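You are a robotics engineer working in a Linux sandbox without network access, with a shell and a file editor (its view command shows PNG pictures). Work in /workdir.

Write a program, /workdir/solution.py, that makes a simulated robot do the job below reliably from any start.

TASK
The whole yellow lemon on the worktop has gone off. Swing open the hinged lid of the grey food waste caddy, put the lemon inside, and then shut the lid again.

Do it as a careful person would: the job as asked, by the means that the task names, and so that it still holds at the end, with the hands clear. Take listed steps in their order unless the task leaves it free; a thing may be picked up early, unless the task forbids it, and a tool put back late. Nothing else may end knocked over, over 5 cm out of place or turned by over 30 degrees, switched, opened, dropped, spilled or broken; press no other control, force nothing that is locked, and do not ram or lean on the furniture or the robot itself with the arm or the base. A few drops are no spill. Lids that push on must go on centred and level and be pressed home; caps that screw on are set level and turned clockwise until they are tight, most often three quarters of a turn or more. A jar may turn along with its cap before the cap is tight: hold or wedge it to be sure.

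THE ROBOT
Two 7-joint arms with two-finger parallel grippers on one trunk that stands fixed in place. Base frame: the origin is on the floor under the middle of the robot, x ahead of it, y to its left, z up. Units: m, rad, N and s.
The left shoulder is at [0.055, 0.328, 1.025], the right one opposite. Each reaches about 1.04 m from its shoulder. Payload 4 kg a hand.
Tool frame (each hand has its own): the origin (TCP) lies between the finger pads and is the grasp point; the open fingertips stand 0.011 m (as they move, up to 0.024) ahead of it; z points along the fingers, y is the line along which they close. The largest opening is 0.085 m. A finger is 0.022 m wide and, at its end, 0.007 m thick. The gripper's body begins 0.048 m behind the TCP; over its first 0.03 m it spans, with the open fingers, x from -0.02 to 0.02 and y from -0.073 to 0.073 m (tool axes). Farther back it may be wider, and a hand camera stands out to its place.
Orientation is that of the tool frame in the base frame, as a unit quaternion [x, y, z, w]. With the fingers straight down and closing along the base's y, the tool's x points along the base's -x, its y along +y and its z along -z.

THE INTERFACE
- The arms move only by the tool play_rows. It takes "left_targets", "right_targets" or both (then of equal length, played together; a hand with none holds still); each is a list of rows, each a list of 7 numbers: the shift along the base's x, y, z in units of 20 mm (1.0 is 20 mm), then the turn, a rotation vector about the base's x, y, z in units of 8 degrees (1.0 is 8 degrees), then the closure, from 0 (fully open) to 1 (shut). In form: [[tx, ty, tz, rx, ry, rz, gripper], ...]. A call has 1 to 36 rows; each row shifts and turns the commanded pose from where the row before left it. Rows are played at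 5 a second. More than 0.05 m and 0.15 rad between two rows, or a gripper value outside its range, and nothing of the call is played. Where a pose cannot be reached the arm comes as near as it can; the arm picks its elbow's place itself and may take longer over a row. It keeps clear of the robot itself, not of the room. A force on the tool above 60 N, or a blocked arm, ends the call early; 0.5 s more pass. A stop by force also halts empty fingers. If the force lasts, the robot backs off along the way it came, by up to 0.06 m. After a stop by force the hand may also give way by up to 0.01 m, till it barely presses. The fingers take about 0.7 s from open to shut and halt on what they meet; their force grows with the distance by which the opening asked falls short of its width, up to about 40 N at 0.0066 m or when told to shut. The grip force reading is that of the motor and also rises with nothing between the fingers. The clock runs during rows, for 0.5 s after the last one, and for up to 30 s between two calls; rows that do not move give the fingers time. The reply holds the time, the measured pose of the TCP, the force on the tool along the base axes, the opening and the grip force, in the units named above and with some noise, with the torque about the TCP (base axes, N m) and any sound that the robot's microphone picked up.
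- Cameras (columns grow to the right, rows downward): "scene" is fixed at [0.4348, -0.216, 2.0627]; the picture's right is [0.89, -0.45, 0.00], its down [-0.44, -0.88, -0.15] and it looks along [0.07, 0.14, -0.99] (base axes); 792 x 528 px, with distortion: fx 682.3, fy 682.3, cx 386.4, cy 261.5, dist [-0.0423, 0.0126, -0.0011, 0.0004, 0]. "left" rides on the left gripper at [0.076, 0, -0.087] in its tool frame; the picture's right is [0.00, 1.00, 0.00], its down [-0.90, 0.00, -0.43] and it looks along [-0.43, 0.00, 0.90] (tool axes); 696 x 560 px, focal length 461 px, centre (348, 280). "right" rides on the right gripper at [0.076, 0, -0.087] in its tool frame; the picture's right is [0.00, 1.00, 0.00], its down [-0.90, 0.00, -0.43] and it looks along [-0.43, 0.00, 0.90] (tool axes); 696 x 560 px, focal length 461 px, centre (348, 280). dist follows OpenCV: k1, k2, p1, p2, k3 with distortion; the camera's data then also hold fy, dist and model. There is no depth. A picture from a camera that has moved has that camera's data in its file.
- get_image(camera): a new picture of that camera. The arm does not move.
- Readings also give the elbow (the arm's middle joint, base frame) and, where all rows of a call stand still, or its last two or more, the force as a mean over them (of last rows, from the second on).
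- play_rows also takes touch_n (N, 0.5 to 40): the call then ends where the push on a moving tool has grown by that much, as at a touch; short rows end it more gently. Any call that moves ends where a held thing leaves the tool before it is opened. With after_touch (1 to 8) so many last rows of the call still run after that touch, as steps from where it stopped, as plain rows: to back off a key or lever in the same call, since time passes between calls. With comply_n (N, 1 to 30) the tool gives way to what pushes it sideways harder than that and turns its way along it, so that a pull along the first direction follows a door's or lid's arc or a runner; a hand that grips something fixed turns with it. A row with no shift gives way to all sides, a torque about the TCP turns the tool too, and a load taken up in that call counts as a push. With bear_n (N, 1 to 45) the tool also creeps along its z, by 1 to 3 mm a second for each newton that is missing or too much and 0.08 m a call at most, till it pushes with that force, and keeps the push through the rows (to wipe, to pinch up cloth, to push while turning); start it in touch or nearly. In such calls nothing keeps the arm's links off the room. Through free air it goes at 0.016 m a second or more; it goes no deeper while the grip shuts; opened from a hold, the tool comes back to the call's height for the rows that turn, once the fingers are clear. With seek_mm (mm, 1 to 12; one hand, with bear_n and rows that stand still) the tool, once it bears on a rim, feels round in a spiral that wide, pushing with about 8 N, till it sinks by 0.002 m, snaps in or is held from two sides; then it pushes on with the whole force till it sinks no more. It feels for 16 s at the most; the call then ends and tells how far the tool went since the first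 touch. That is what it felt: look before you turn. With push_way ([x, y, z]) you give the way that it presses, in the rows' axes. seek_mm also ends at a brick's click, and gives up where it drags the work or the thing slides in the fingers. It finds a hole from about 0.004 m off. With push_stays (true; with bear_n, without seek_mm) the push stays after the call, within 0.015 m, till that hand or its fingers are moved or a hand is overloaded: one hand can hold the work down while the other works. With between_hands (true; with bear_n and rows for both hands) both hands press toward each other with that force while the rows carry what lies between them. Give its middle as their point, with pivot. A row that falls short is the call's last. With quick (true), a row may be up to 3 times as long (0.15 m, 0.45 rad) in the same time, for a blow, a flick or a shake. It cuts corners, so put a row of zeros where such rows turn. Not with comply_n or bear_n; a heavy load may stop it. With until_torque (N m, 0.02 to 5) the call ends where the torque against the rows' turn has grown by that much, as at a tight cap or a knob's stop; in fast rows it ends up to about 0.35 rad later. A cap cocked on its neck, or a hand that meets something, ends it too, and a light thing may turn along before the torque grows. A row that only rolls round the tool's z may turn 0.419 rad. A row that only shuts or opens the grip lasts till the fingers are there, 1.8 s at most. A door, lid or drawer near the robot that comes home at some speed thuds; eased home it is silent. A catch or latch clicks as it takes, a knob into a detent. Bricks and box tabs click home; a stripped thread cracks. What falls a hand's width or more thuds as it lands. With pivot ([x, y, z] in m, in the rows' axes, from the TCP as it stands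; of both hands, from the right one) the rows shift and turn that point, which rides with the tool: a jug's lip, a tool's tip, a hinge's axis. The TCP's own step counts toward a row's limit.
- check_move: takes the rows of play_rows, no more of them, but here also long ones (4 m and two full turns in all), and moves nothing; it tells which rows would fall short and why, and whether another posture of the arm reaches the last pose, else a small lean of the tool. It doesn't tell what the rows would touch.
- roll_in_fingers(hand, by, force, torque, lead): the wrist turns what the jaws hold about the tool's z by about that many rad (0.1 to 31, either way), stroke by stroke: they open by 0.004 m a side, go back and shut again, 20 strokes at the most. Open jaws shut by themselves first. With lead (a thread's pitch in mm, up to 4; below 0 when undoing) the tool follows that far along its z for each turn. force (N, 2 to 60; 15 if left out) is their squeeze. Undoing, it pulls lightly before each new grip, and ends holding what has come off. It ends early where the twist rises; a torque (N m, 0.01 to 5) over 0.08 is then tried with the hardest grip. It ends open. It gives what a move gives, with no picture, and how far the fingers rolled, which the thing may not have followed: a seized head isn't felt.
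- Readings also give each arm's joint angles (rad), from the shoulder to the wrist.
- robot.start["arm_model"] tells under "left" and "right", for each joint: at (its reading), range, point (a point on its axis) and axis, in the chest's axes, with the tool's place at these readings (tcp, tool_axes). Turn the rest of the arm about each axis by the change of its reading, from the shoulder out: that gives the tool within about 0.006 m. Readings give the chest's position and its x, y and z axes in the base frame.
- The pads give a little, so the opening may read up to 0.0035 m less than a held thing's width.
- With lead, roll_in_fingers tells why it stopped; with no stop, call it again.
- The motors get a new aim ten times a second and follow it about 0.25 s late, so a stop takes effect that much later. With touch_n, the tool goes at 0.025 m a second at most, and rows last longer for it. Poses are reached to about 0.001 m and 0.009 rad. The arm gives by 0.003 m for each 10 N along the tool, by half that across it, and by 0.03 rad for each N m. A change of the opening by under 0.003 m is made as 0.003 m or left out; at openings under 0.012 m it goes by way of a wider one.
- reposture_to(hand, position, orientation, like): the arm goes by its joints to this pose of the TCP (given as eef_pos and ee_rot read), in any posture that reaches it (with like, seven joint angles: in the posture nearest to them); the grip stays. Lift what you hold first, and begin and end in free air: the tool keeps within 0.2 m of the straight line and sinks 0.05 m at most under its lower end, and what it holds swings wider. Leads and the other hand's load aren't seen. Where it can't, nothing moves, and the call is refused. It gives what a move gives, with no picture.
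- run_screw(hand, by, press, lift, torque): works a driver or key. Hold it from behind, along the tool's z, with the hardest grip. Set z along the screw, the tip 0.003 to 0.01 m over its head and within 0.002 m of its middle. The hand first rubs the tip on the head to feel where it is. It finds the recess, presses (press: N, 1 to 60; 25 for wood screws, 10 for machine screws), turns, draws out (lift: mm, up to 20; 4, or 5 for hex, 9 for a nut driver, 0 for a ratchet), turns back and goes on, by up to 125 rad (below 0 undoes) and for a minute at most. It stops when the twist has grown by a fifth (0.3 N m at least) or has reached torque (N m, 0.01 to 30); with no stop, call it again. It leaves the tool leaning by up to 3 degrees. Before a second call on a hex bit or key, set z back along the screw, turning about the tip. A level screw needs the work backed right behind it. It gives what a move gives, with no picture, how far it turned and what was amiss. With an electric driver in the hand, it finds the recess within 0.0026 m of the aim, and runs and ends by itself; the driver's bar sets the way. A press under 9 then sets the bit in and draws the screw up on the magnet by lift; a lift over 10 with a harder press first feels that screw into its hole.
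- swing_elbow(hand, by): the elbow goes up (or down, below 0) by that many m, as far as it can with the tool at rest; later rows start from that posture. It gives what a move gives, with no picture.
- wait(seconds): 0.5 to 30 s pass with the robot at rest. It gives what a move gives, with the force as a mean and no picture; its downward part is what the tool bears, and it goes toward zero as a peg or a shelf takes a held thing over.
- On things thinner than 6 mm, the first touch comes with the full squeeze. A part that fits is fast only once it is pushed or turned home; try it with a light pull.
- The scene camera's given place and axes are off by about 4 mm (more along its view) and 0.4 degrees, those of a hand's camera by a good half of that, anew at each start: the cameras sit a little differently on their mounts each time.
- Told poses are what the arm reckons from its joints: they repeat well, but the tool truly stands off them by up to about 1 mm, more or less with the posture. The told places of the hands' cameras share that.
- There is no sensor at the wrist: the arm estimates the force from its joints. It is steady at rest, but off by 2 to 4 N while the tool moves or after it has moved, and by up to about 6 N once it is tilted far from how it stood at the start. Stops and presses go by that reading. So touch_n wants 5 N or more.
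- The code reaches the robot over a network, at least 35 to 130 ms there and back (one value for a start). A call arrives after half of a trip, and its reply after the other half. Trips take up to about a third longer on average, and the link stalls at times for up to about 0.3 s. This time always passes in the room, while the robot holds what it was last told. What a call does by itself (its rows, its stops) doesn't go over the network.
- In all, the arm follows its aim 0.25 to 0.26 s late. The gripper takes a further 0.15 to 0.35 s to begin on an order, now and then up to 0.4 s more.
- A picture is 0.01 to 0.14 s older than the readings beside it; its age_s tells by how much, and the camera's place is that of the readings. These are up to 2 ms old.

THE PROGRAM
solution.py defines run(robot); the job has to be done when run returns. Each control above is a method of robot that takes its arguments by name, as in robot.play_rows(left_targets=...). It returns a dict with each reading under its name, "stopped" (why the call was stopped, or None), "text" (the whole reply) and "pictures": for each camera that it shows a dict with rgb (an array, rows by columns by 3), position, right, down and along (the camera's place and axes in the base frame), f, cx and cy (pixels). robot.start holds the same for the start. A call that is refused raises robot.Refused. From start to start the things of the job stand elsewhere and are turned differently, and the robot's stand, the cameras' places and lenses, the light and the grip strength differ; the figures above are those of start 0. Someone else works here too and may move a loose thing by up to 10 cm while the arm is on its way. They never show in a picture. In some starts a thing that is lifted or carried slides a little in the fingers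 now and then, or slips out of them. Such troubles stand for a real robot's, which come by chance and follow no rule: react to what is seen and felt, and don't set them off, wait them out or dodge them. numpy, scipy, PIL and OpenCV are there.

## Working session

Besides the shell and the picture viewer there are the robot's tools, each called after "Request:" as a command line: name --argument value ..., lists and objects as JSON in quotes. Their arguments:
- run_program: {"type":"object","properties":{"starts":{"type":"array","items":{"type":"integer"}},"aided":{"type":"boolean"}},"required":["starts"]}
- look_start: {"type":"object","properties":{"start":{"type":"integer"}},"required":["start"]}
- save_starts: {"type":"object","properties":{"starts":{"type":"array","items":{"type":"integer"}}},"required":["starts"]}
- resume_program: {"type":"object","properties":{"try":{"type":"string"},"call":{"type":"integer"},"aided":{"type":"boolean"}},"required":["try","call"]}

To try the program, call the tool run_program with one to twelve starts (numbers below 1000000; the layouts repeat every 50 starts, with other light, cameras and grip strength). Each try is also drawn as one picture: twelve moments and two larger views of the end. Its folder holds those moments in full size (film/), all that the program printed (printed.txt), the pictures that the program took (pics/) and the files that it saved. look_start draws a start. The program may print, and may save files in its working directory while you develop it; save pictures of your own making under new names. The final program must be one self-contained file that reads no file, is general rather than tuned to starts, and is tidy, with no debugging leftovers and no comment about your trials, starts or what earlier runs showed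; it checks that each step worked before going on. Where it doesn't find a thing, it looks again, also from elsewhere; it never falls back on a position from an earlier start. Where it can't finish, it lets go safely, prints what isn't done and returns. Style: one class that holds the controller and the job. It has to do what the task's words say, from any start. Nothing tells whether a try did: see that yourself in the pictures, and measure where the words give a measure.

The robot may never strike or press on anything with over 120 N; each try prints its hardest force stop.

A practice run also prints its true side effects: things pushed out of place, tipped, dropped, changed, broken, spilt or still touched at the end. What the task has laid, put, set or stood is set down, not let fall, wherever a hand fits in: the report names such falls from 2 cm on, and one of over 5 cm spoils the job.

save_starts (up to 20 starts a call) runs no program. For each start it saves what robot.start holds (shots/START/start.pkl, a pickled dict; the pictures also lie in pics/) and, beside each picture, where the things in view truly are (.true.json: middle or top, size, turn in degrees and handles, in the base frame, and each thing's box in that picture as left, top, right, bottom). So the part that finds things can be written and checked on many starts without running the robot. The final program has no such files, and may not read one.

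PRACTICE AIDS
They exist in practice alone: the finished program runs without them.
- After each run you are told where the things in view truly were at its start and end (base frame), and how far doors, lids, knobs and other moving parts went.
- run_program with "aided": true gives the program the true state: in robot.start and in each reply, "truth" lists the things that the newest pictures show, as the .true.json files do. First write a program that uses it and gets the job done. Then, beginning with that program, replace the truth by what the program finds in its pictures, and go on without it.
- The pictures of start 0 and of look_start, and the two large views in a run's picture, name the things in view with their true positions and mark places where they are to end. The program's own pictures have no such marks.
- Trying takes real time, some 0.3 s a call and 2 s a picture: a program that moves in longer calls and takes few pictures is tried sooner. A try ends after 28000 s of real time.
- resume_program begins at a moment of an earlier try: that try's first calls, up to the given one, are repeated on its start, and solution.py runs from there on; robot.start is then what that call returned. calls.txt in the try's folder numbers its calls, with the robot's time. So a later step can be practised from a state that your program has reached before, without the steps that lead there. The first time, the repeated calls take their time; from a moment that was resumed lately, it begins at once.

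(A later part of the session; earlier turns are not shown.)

```bash
cd /workdir; wc -l dev/main.py dev/log.py; sed -n 1,480p dev/main.py
```

```text
  938 dev/main.py
   67 dev/log.py
 1005 total
"""Swing the food waste caddy's lid open by its tab, set the lemon down inside and shut the lid."""
import cv2
import numpy as np
from scipy.spatial.transform import Rotation, Slerp

UP = np.array([0.0, 0.0, 1.0])
WORKTOP = 0.9
CLEAR_DEPTH = 0.39  # behind this much of the worktop stand the tap and the washing-up

SIDE = {"left": 1, "right": -1}
UPPER_ARM, FOREARM, HAND = 0.4208, 0.3145, 0.3096
FULL_OPENING = 0.0853
CAMERA_PLACE = np.array([0.076, 0.0, -0.087])
CAMERA_AXES = {"right": (0, 1, 0), "down": (-0.902, 0, -0.4317), "along": (-0.4317, 0, 0.902)}

# The caddy's frame: origin under its middle, x toward the tab, z up. The lid's frame starts at the hinge.
HINGE = np.array([-0.095, 0.0, 0.189])
TAB = np.array([0.1955, 0.0, 0.004])
TAB_SECTION = np.array([(190, 0, 6.5), (196, 0, 6.5), (197.5, 0, 5), (197.5, 0, 3), (196, 0, 1.8), (190, 0, 1.8)]) / 1000
TAB_WIDTH = 0.07
OPEN = np.radians(108)
ARC = np.linspace(0, OPEN, 13)
CADDY_FLOOR = 0.004
LEMON_RADIUS, LEMON_REACH = 0.029, 0.04

# Pinches of the tab's two ends: where across the pad they lie, the hand's roll, and the hand's range
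# of lean toward the hinge, on the way and with the lid shut (degrees, 0 is square to the lid).
PINCHES = [(-0.0085, 0, (-135, 30), (-110, 30)), (0.0085, 0, (-200, -45), (-92, -45))]
PINCHES += [(-0.009, roll, (-50, 30), (-3, 30)) for roll in (-14, -7, 7, 14)]


# ---------------------------------------------------------------- geometry

def unit(v):
    return v / np.linalg.norm(v, axis=-1, keepdims=True)


def turn(axis, angle):
    """Rotation matrices about a coordinate axis."""
    c, s = np.cos(angle), np.sin(angle)
    i, j = (axis + 1) % 3, (axis + 2) % 3
    R = np.zeros(np.shape(angle) + (3, 3))
    R[..., axis, axis] = 1
    R[..., i, i], R[..., i, j], R[..., j, i], R[..., j, j] = c, -s, s, c
    return R


def frames(poses):
    """Positions and rotations for rows of x, y, z, yaw and two tilts."""
    return poses[..., :3], turn(0, poses[..., 4]) @ turn(1, poses[..., 5]) @ turn(2, poses[..., 3])


def placed(points, origin, axes):
    return origin[..., None, :] + points @ np.swapaxes(axes, -1, -2)


def beyond(a, b):
    """Signed distance from the region where both a and b are negative."""
    return np.hypot(np.maximum(a, 0), np.maximum(b, 0)) + np.minimum(np.maximum(a, b), 0)


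def outside(x, y, half_x, half_y, radius):
    """Signed distance from a rounded rectangle."""
    return beyond(np.abs(x) - half_x + radius, np.abs(y) - half_y + radius) - radius


def caddy_gap(points, lid, with_bail=True):
    """Signed distance from the caddy's wall, lid and folded carrying handle."""
    x, y, z = np.moveaxis(points, -1, 0)
    side = outside(x, y, 0.088, 0.101, 0.033) + 0.07 * np.clip(0.188 - z, 0, 0.188)
    gap = beyond(np.abs(side - 0.003) - 0.0035, z - 0.188)
    if with_bail:
        gap = np.minimum(gap, beyond(np.maximum(outside(x + 0.064, y, 0.068, 0.117, 0.01), -side), np.abs(z - 0.156) - 0.009))
    x, z = x - HINGE[0], z - HINGE[2]
    x, z = x * np.cos(lid) + z * np.sin(lid), z * np.cos(lid) - x * np.sin(lid)
    return np.minimum(gap, beyond(outside(x - 0.096, y, 0.091, 0.104, 0.035), np.abs(z - 0.006) - 0.001) - 0.005)


def minimise(cost, start, spread, rounds=12, count=160):
    """Cross-entropy search; cost takes one candidate per row."""
    rng = np.random.default_rng(0)
    mean = best = np.array(start, float)
    cover = np.diag(np.square(spread))
    for _ in range(rounds):
        tries = np.vstack([best, mean, rng.multivariate_normal(mean, cover, count)])
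        costs = cost(tries)
        elite = tries[np.argsort(costs)[:count // 8]]
        cover = 0.3 * cover + 0.7 * (elite - mean).T @ (elite - mean) / len(elite)
        mean, best = elite.mean(0), elite[0]
    return best, costs.min()


def penalty(slack):
    """Cost of margins that are comfortable from 1 on and broken below 0."""
    return (np.maximum(1 - slack, 0) ** 2 + 20 * np.maximum(-slack, 0)).sum(-1)


# ---------------------------------------------------------------- arm and hand

def shoulder(hand):
    return np.array([0.06, 0.33 * SIDE[hand], 1.025])


def joints_for(hand, p, R):
    """The six angles that give a tool pose with the elbow at its highest."""
    wrist = p - HAND * R[..., 2] - shoulder(hand)
    span = np.linalg.norm(wrist, axis=-1)
    swing = np.arctan2(wrist[..., 1], wrist[..., 0])
    bend = np.arccos(np.clip((span ** 2 - UPPER_ARM ** 2 - FOREARM ** 2) / (2 * UPPER_ARM * FOREARM), -1, 1))
    lean = np.arccos(wrist[..., 2] / span) - np.arctan2(FOREARM * np.sin(bend), UPPER_ARM + FOREARM * np.cos(bend))
    M = turn(1, -lean - bend) @ turn(2, -swing) @ R * [-1, -1, 1]
    return np.stack([swing, lean, bend, np.arctan2(M[..., 1, 2], M[..., 0, 2]),
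                     np.arccos(np.clip(M[..., 2, 2], -1, 1)), np.arctan2(M[..., 2, 1], -M[..., 2, 0])], -1)


def elbow_at(hand, q):
    return shoulder(hand) + UPPER_ARM * (turn(2, q[..., 0]) @ turn(1, q[..., 1]))[..., 2]


def pose_for(hand, q):
    fore = turn(2, q[..., 0]) @ turn(1, q[..., 1] + q[..., 2])
    R = fore @ turn(2, q[..., 3]) @ turn(1, q[..., 4]) @ turn(2, q[..., 5]) * [-1, -1, 1]
    return elbow_at(hand, q) + FOREARM * fore[..., 2] + HAND * R[..., 2], R


def rest_joints(hand):
    return np.array([1.35 * SIDE[hand], 0.0, 1.45, 0.0, 1.55, 0.0])


def pad_tip(width):
    """How far the fingertips stand ahead of the TCP at an opening."""
    return np.sqrt(0.0575 ** 2 - (width / 2 - 0.0057) ** 2) - 0.033


def hand_balls(width, with_fingertips=True):
    """The hand as rows of x, y, z and radius in the tool frame."""
    y, tip = width / 2, pad_tip(width)
    half = [(0, 0.046 + 0.4 * y, -0.038, 0.013), (0, 0.059, -0.062, 0.015), (0, 0.055, -0.084, 0.015),
            (0, 0.036, -0.056, 0.02), (0, 0.022, -0.08, 0.028), (0.06, 0.028, -0.154, 0.025)]
    if with_fingertips:
        half += [(0, y + 0.012, tip - 0.03, 0.011)] + [(x, y + 0.004, tip - 0.005, 0.007) for x in (-0.006, 0.006)]
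    middle = [(0, 0, z, 0.041) for z in np.arange(-0.115, -0.28, -0.025)]
    middle += [(-0.042, 0, -0.1, 0.025), (0.082, 0, -0.098, 0.026), (0.06, 0, -0.154, 0.025)]
    return np.vstack([half, np.array(half) * [1, -1, 1, 1], middle])


# ---------------------------------------------------------------- pictures

def project(view, points):
    local = (points - view["position"]) @ np.column_stack([view["right"], view["down"], view["along"]])
    x, y = np.moveaxis(local[..., :2] / np.maximum(local[..., 2:], 0.01), -1, 0)
    if view.get("dist") is not None:
        k1, k2, p1, p2, k3 = view["dist"]
        r = np.minimum(x * x + y * y, 2.0)
        gain = 1 + r * (k1 + r * (k2 + r * k3))
        x, y = x * gain + 2 * p1 * x * y + p2 * (r + 2 * x * x), y * gain + p1 * (r + 2 * y * y) + 2 * p2 * x * y
    return np.stack([view["cx"] + view["f"] * x, view["cy"] + view.get("fy", view["f"]) * y], -1)


def sight(view, pixels):
    """Unit rays through pixels."""
    matrix = np.array([[view["f"], 0, view["cx"]], [0, view.get("fy", view["f"]), view["cy"]], [0, 0, 1.0]])
    lens = np.zeros(5) if view.get("dist") is None else np.array(view["dist"], float)
    flat = cv2.undistortPoints(pixels.reshape(-1, 1, 2).astype(float), matrix, lens)[:, 0]
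    return unit(flat[:, :1] * view["right"] + flat[:, 1:] * view["down"] + view["along"])


def in_view(view, points):
    pixels = project(view, points)
    return ((pixels > 3) & (pixels < np.array(view["rgb"].shape[1::-1]) - 4)).all(-1)


def sample(image, pixels):
    flat = pixels.reshape(-1, pixels.shape[-2], 2).astype(np.float32)
    return cv2.remap(image, flat, None, cv2.INTER_LINEAR).reshape(*pixels.shape[:-1], -1)


def gradients(view, blur):
    known = view.setdefault("gradients", {})
    if blur not in known:
        image = cv2.GaussianBlur(np.sqrt(view["rgb"].astype(np.float32) / 255), (0, 0), blur)
        known[blur] = [cv2.Sobel(image, cv2.CV_32F, 1 - k, k) * blur / 8 for k in (0, 1)]
    return known[blur]


def support(view, blur, points, tangents, origin, axes):
    """From 0 to 1 for each outline point: how clearly the picture shows an edge along its tangent."""
    pixels = project(view, placed(points, origin, axes))
    way = project(view, placed(points + 0.001 * tangents, origin, axes)) - pixels
    way /= np.linalg.norm(way, axis=-1, keepdims=True) + 1e-9
    gx, gy = (sample(slope, pixels) for slope in gradients(view, blur))
    across = np.linalg.norm(gx * way[..., 1:] - gy * way[..., :1], axis=-1)
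    along = np.linalg.norm(gx * way[..., :1] + gy * way[..., 1:], axis=-1)
    edge = np.maximum(across - along, 0)
    return edge / (edge + 0.03)


def polyline(corners, count):
    """Evenly spaced points and their tangents."""
    corners = np.asarray(corners, float)
    run = np.r_[0, np.cumsum(np.linalg.norm(np.diff(corners, axis=0), axis=1))]
    marks = (np.arange(count) + 0.5) / count * run[-1]
    points = np.column_stack([np.interp(marks, run, column) for column in corners.T])
    return points, unit(np.diff(corners, axis=0))[np.searchsorted(run, marks) - 1]


def ring(half_x, half_y, radius, height, count):
    """A level rounded rectangle, anticlockwise."""
    angles = np.linspace(0, np.pi / 2, 12) + np.pi / 2 * np.arange(4)[:, None]
    x = np.array([[1], [-1], [-1], [1]]) * (half_x - radius) + radius * np.cos(angles)
    y = np.array([[1], [1], [-1], [-1]]) * (half_y - radius) + radius * np.sin(angles)
    corners = np.column_stack([x.ravel(), y.ravel(), np.full(x.size, height)])
    return polyline(np.vstack([corners, corners[0]]), count)


def contour(points, tangents, radius, eye, side=None):
    """The silhouette of a tube round a line; by default the outer one of an anticlockwise line."""
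    side = np.sign((eye - points)[:, 2:]) if side is None else side
    return points + radius * side * unit(np.cross(tangents, eye - points)), tangents


def pad_edges(width):
    """The edges of both finger pads that the hand's camera sees, in the tool frame."""
    lines = [((0.0108, y, -0.024), (0.0108, y, 0.005)) for y in (0.0016, 0.0067)]
    lines += [((-0.0108, 0, -0.024), (-0.0108, 0, 0.005)), ((-0.007, 0, 0.0109), (0.007, 0, 0.0109)),
              ((0.0108, 0.002, -0.0263), (0.0108, 0.006, -0.0263)), ((0.0096, 0.001, 0.0097), (0.0096, 0.006, 0.0097)),
              ((-0.009, 0, -0.0263), (0.009, 0, -0.0263))]
    parts = [polyline((np.array(line) + [0, width / 2, 0]) * [1, side, 1], 7) for line in lines for side in (1, -1)]
    return [np.vstack(column) for column in zip(*parts)]


def tab_edges(eye):
    """The outline of the tab as an eye sees it, all in the lid's frame."""
    rays = unit((TAB_SECTION - eye) * [1, 0, 1])
    bearings = np.cross(rays, rays.mean(0))[:, 1]
    a, b, half = TAB_SECTION[bearings.argmin()], TAB_SECTION[bearings.argmax()], np.array([0, TAB_WIDTH / 2, 0])
    return [polyline([a - half, a + half], 10), polyline([b - half, b + half], 10),
            polyline([a - half, b - half], 4), polyline([a + half, b + half], 4)]


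def caddy_edges(eye, lid):
    """The caddy's outline points and tangents that an eye sees, all in the caddy's frame."""
    swing = turn(1, -lid)
    lid_eye = (eye - HINGE) @ swing
    points, tangents = ring(0.0905, 0.1035, 0.0345, 0.006, 80)
    free = (points[:, 0] < 0) | (np.abs(points[:, 1]) > 0.037)
    slab = contour(points[free] + [0.096, 0, 0], tangents[free], 0.0055, lid_eye)
    points, tangents = ring(0.092, 0.105, 0.035, 0.012 if lid_eye[2] > 0.006 else 0.0, 48)
    face = points + [0.096, 0, 0], tangents
    parts = [(p @ swing.T + HINGE, t @ swing.T) for p, t in [slab, face] + tab_edges(lid_eye)]
    bail = np.array([(0, 0.115, 0.164), (-0.116, 0.115, 0.152), (-0.127, 0.104, 0.152)])
    bail = polyline(np.vstack([bail, bail[::-1] * [1, -1, 1]]), 20)
    parts += [contour(*bail, 0.003, eye, side) for side in (1, -1)]
    parts.append(contour(*ring(0.092, 0.105, 0.037, 0.184, 40), 0.0038, eye))
    if lid:
        parts += [ring(0.094, 0.107, 0.04, 0.188, 40), ring(0.087, 0.1, 0.033, 0.188, 40), ring(0.072, 0.086, 0.029, 0.007, 24)]
    points, tangents = (np.vstack(column) for column in zip(*parts))
    rays = points[:, None] + np.arange(0.008, 0.3, 0.002)[:, None] * unit(eye - points)[:, None]
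    seen = caddy_gap(rays, lid, with_bail=False).min(1) > -0.0015
    return points[seen], tangents[seen]


def visible_edges(view, pose, lid):
    origin, axes = frames(pose)
    points, tangents = caddy_edges((view["position"] - origin) @ axes, lid)
    keep = in_view(view, placed(points, origin, axes)) & ~hidden(view, placed(points, origin, axes))
    return points[keep], tangents[keep]


def fit_caddy(views, pose, lid, spread, blurs):
    """Move the caddy's model onto the pictures' edges; gives the score and the pose."""
    spread = np.array([spread, spread, 0.001, spread * 8, 0.003, 0.003])
    for blur in blurs:
        edges = [visible_edges(view, pose, lid) for view in views]
        if min(len(points) for points, _ in edges) < 20:
            return 0.0, pose

        def cost(poses):
            unlevel = (((poses[:, [2, 4, 5]] - [WORKTOP, 0, 0]) / [0.001, 0.004, 0.004]) ** 2).sum(1)
            seen = [support(view, blur, *edge, *frames(poses)) for view, edge in zip(views, edges)]
            return 0.003 * unlevel - np.hstack(seen).mean(1)

        pose, value = minimise(cost, pose, spread, 8, 96)
        spread = spread / 2
    return -value, pose


def hidden(view, points):
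    """Which points the robot's own hand, or what it holds, covers."""
    balls = view.get("covers", np.zeros((0, 4)))
    rays, centres = unit(points - view["position"]), balls[:, :3] - view["position"]
    ahead = rays @ centres.T
    return ((ahead > 0) & ((centres ** 2).sum(1) - ahead ** 2 < balls[:, 3] ** 2)).any(1)


def pose_grid(xs, ys, yaws):
    x, y, yaw = np.meshgrid(xs, ys, yaws)
    return np.column_stack([x.ravel(), y.ravel(), np.full(x.size, WORKTOP), yaw.ravel(), np.zeros((x.size, 2))])


def peaks(poses, scores, apart):
    """The four best poses that lie so far apart."""
    found = []
    for _ in range(4):
        found.append(poses[scores.argmax()])
        scores = np.where(np.linalg.norm(poses[:, :2] - found[-1][:2], axis=1) < apart, -np.inf, scores)
    return found


def search_caddy(view):
    """Rough poses, up to quarter turns, of plain rounded rectangles at the height of the caddy's top."""
    poses = pose_grid(np.arange(0.2, 1, 0.0125), np.arange(-0.85, 0.7, 0.0125), np.arange(0, np.pi, np.pi / 18))
    poses = poses[in_view(view, poses[:, :3] + 0.19 * UP)]
    busy = np.sqrt(sum((slope ** 2).sum(-1) for slope in gradients(view, 1.5)))
    busy = cv2.GaussianBlur(busy / (busy + 0.03), (0, 0), 3)
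    points, tangents = ring(0.096, 0.109, 0.04, 0.192, 32)
    inner = np.vstack([points * [k, k, 1] for k in (0.75, 0.4)])[::2]
    scores = np.concatenate([support(view, 3, points, tangents, *frames(some)).mean(1)
                             - sample(busy, project(view, placed(inner, *frames(some)))).mean((1, 2))
                             for some in np.array_split(poses, len(poses) // 10000 + 1)])
    return peaks(poses, scores, 0.04)


def yellow_blobs(view, height):
    """Centre, heading and size of each lemon-yellow patch, taken to lie at a height; the yellowest first."""
    r, g, b = np.moveaxis(cv2.GaussianBlur(view["rgb"].astype(np.float32), (0, 0), 1), -1, 0)
    yellow = (g - b - np.abs(r - g)) / (np.maximum(r, g) + 15)
    mask = cv2.morphologyEx((yellow > 0.25).astype(np.uint8), cv2.MORPH_OPEN, np.ones((3, 3)))
    count, labels, stats, _ = cv2.connectedComponentsWithStats(mask)
    found = []
    for label in 1 + np.flatnonzero(stats[1:count, cv2.CC_STAT_AREA] > 60):
        patch = labels == label
        strength = np.percentile(yellow[patch], 75)
        core = patch & (yellow > 0.5 * strength)
        rays = sight(view, cv2.convexHull(cv2.findNonZero(core.astype(np.uint8))))
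        middle = unit(rays.mean(0))
        plane = np.linalg.svd(middle[None])[2][1:]
        m = cv2.moments((1000 * rays @ plane.T / (rays @ middle)[:, None]).astype(np.float32))
        if m["m00"] <= 0 or middle[2] > -0.2 or strength < 0.36:
            continue
        middle = unit(middle + np.array([m["m10"], m["m01"]]) / m["m00"] / 1000 @ plane)
        depth = (height - view["position"][2]) / middle[2]
        spread, ways = np.linalg.eigh(np.array([[m["mu20"], m["mu11"]], [m["mu11"], m["mu02"]]]) / m["m00"])
        axis = ways[:, 1] @ plane
        axis -= middle * axis[2] / middle[2]
        found.append((strength, view["position"] + depth * middle, np.arctan2(axis[1], axis[0]), 0.004 * np.sqrt(spread) * depth))
    return [blob[1:] for blob in sorted(found, key=lambda blob: -blob[0])]


def worktop_edge(view, origin):
    """The worktop's inward direction and its front edge's offset along it: where the wood begins."""
    x, y = np.meshgrid(*[np.arange(-0.6, 0.6, 0.008)] * 2)
    offsets = np.stack([x, y, 0 * x], -1)
    grey = np.median(sample(view["rgb"], project(view, origin + ring(0.05, 0.05, 0.02, 0.2, 40)[0])), 0)
    colour = cv2.blur(sample(view["rgb"], project(view, origin + offsets)) / np.maximum(grey, 1), (2, 2))
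    seen = in_view(view, origin + offsets)
    wood, offsets = (colour[..., 2] < 0.72 * colour[..., 0])[seen], offsets[seen]
    ways = turn(2, np.radians(np.arange(-70, 71, 2)))[..., 0]
    steps = []
    for inward in ways:
        bins = np.round(offsets @ inward / 0.01).astype(int) + 100
        share = np.bincount(bins, wood, 200) / (np.bincount(bins, minlength=200) + 5)
        steps.append([share[k:k + 8].sum() - share[k - 8:k].sum() for k in range(70, 100)])
    way, k = np.unravel_index(np.argmax(steps), np.shape(steps))
    return ways[way], origin @ ways[way] + (k - 30.5) * 0.01


class CaddyJob:
    """The controller of both arms and the steps of the job. A step that can't be done raises RuntimeError."""

    def __init__(self, robot):
        self.robot = robot
        self.state = dict(robot.start)
        self.aim = {hand: self.pose(hand) for hand in SIDE}
        self.opening = dict.fromkeys(SIDE, FULL_OPENING)
        self.load = {hand: np.zeros((0, 4)) for hand in SIDE}
        self.mounts = {hand: self.calibrate(hand) for hand in SIDE}
        self.caddy = None
        self.lid = 0.0
        self.inward, self.front = None, None
        self.picked_at = None

    # ------------------------------------------------------------ moving

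    def pose(self, hand):
        return np.array(self.state[hand + "_eef_pos"]), Rotation.from_quat(self.state[hand + "_ee_rot"]).as_matrix()

    def width(self, hand):
        return self.state[hand + "_gripper_width"]

    def note(self, hand, reply):
        """Take in a reply; tells whether the hand stands where it was sent."""
        self.state.update(reply)
        (p, R), (aim_p, aim_R) = self.pose(hand), self.aim[hand]
        arrived = (not reply["stopped"] and not any("out of reach" in key for key in reply)
                   and np.linalg.norm(p - aim_p) < 0.01 and Rotation.from_matrix(R @ aim_R.T).magnitude() < 0.08)
        if not arrived:
            self.aim[hand] = p, R
        return arrived

    def rows(self, hand, p, R, step):
        """Even rows from the present aim through the poses, and the pose after each row."""
        p = np.vstack([self.aim[hand][0], p])
        R = Rotation.from_matrix(np.vstack([self.aim[hand][1][None], np.reshape(R, (-1, 3, 3))]))
        lengths = np.maximum(np.linalg.norm(np.diff(p, axis=0), axis=1), (R[1:] * R[:-1].inv()).magnitude() / 4)
        run = np.r_[0, np.cumsum(lengths / step + 1e-9)]
        marks = np.linspace(0, run[-1], int(np.ceil(run[-1])) + 1)
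        p, R = np.column_stack([np.interp(marks, run, column) for column in p.T]), Slerp(run, R)(marks)
        rows = np.column_stack([np.diff(p, axis=0) / 0.02, (R[1:] * R[:-1].inv()).as_rotvec() / np.radians(8),
                                np.full(len(p) - 1, 1 - self.opening[hand] / FULL_OPENING)])
        return rows, p[1:], R[1:].as_matrix()

    def follow(self, hand, p, R, step=0.025, **options):
        """Move through the poses by so much a row; tells whether the last one was reached."""
        rows, p, R = self.rows(hand, p, R, step)
        for part in np.array_split(np.arange(len(rows)), (len(rows) + 35) // 36):
            self.aim[hand] = p[part[-1]], R[part[-1]]
            if not self.note(hand, self.robot.play_rows(**{hand + "_targets": rows[part].tolist()}, **options)):
                return False
        return True

    def grip(self, hand, opening):
        self.opening[hand] = opening
        row = [0.0] * 6 + [1 - opening / FULL_OPENING]
        self.note(hand, self.robot.play_rows(**{hand + "_targets": [row] * 3}))

    def raise_elbow(self, hand):
        """Bring the arm back to the posture that the plans assume."""
        lack = elbow_at(hand, joints_for(hand, *self.aim[hand]))[2] - self.state[hand + "_elbow"][2]
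        if lack > 0.015:
            try:
                self.note(hand, self.robot.swing_elbow(hand=hand, by=float(lack)))
            except self.robot.Refused:
                pass

    def unfold(self, hand):
        """From the start posture to the rest posture, beside the trunk and out of the scene camera's way."""
        p, R = self.aim[hand]
        self.follow(hand, p + 0.09 * UP, R)
        q = rest_joints(hand)
        p, R = pose_for(hand, q)
        like = np.insert(q, 2, 0) * np.array([-SIDE[hand], 1, SIDE[hand], 1, SIDE[hand], 1, SIDE[hand]])
        self.aim[hand] = p, R
        self.note(hand, self.robot.reposture_to(hand=hand, position=p.tolist(), like=like.tolist(),
                                                orientation=Rotation.from_matrix(R).as_quat().tolist()))

    def travel(self, hand, p, R):
        """Go to a pose through free air, with the other arm at rest; tells whether it got there."""
        for other in SIDE:
            if other != hand and not self.resting(other):
                self.rest(other)
        for _ in range(3):
            if self.follow(hand, *self.plan_route(hand, self.aim[hand], (p, R))):
                self.raise_elbow(hand)
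                return True
            if self.state["stopped"]:
                return False
            self.raise_elbow(hand)
        return False

    def resting(self, hand):
        return np.linalg.norm(self.pose(hand)[0] - pose_for(hand, rest_joints(hand))[0]) < 0.05

    def rest(self, hand):
        if not self.resting(hand):
            self.follow(hand, *self.plan_route(hand, self.aim[hand], pose_for(hand, rest_joints(hand))))
            self.raise_elbow(hand)

    # ------------------------------------------------------------ seeing

    def calibrate(self, hand):
        """Where the hand's camera truly sits in the tool frame, from the finger pads in its picture."""
        view = dict(self.robot.start["pictures"][hand], position=np.zeros(3), **CAMERA_AXES)
        points, tangents = pad_edges(self.width(hand))
        spread = np.array([0.002] * 3 + [0.004] * 3)
        error = np.zeros(6)
        for blur in (4, 2, 1):
            def cost(errors):
                seen = support(view, blur, points - CAMERA_PLACE, tangents, *frames(errors))
                return 0.002 * ((errors / spread) ** 2).sum(1) - seen.mean(1)
```

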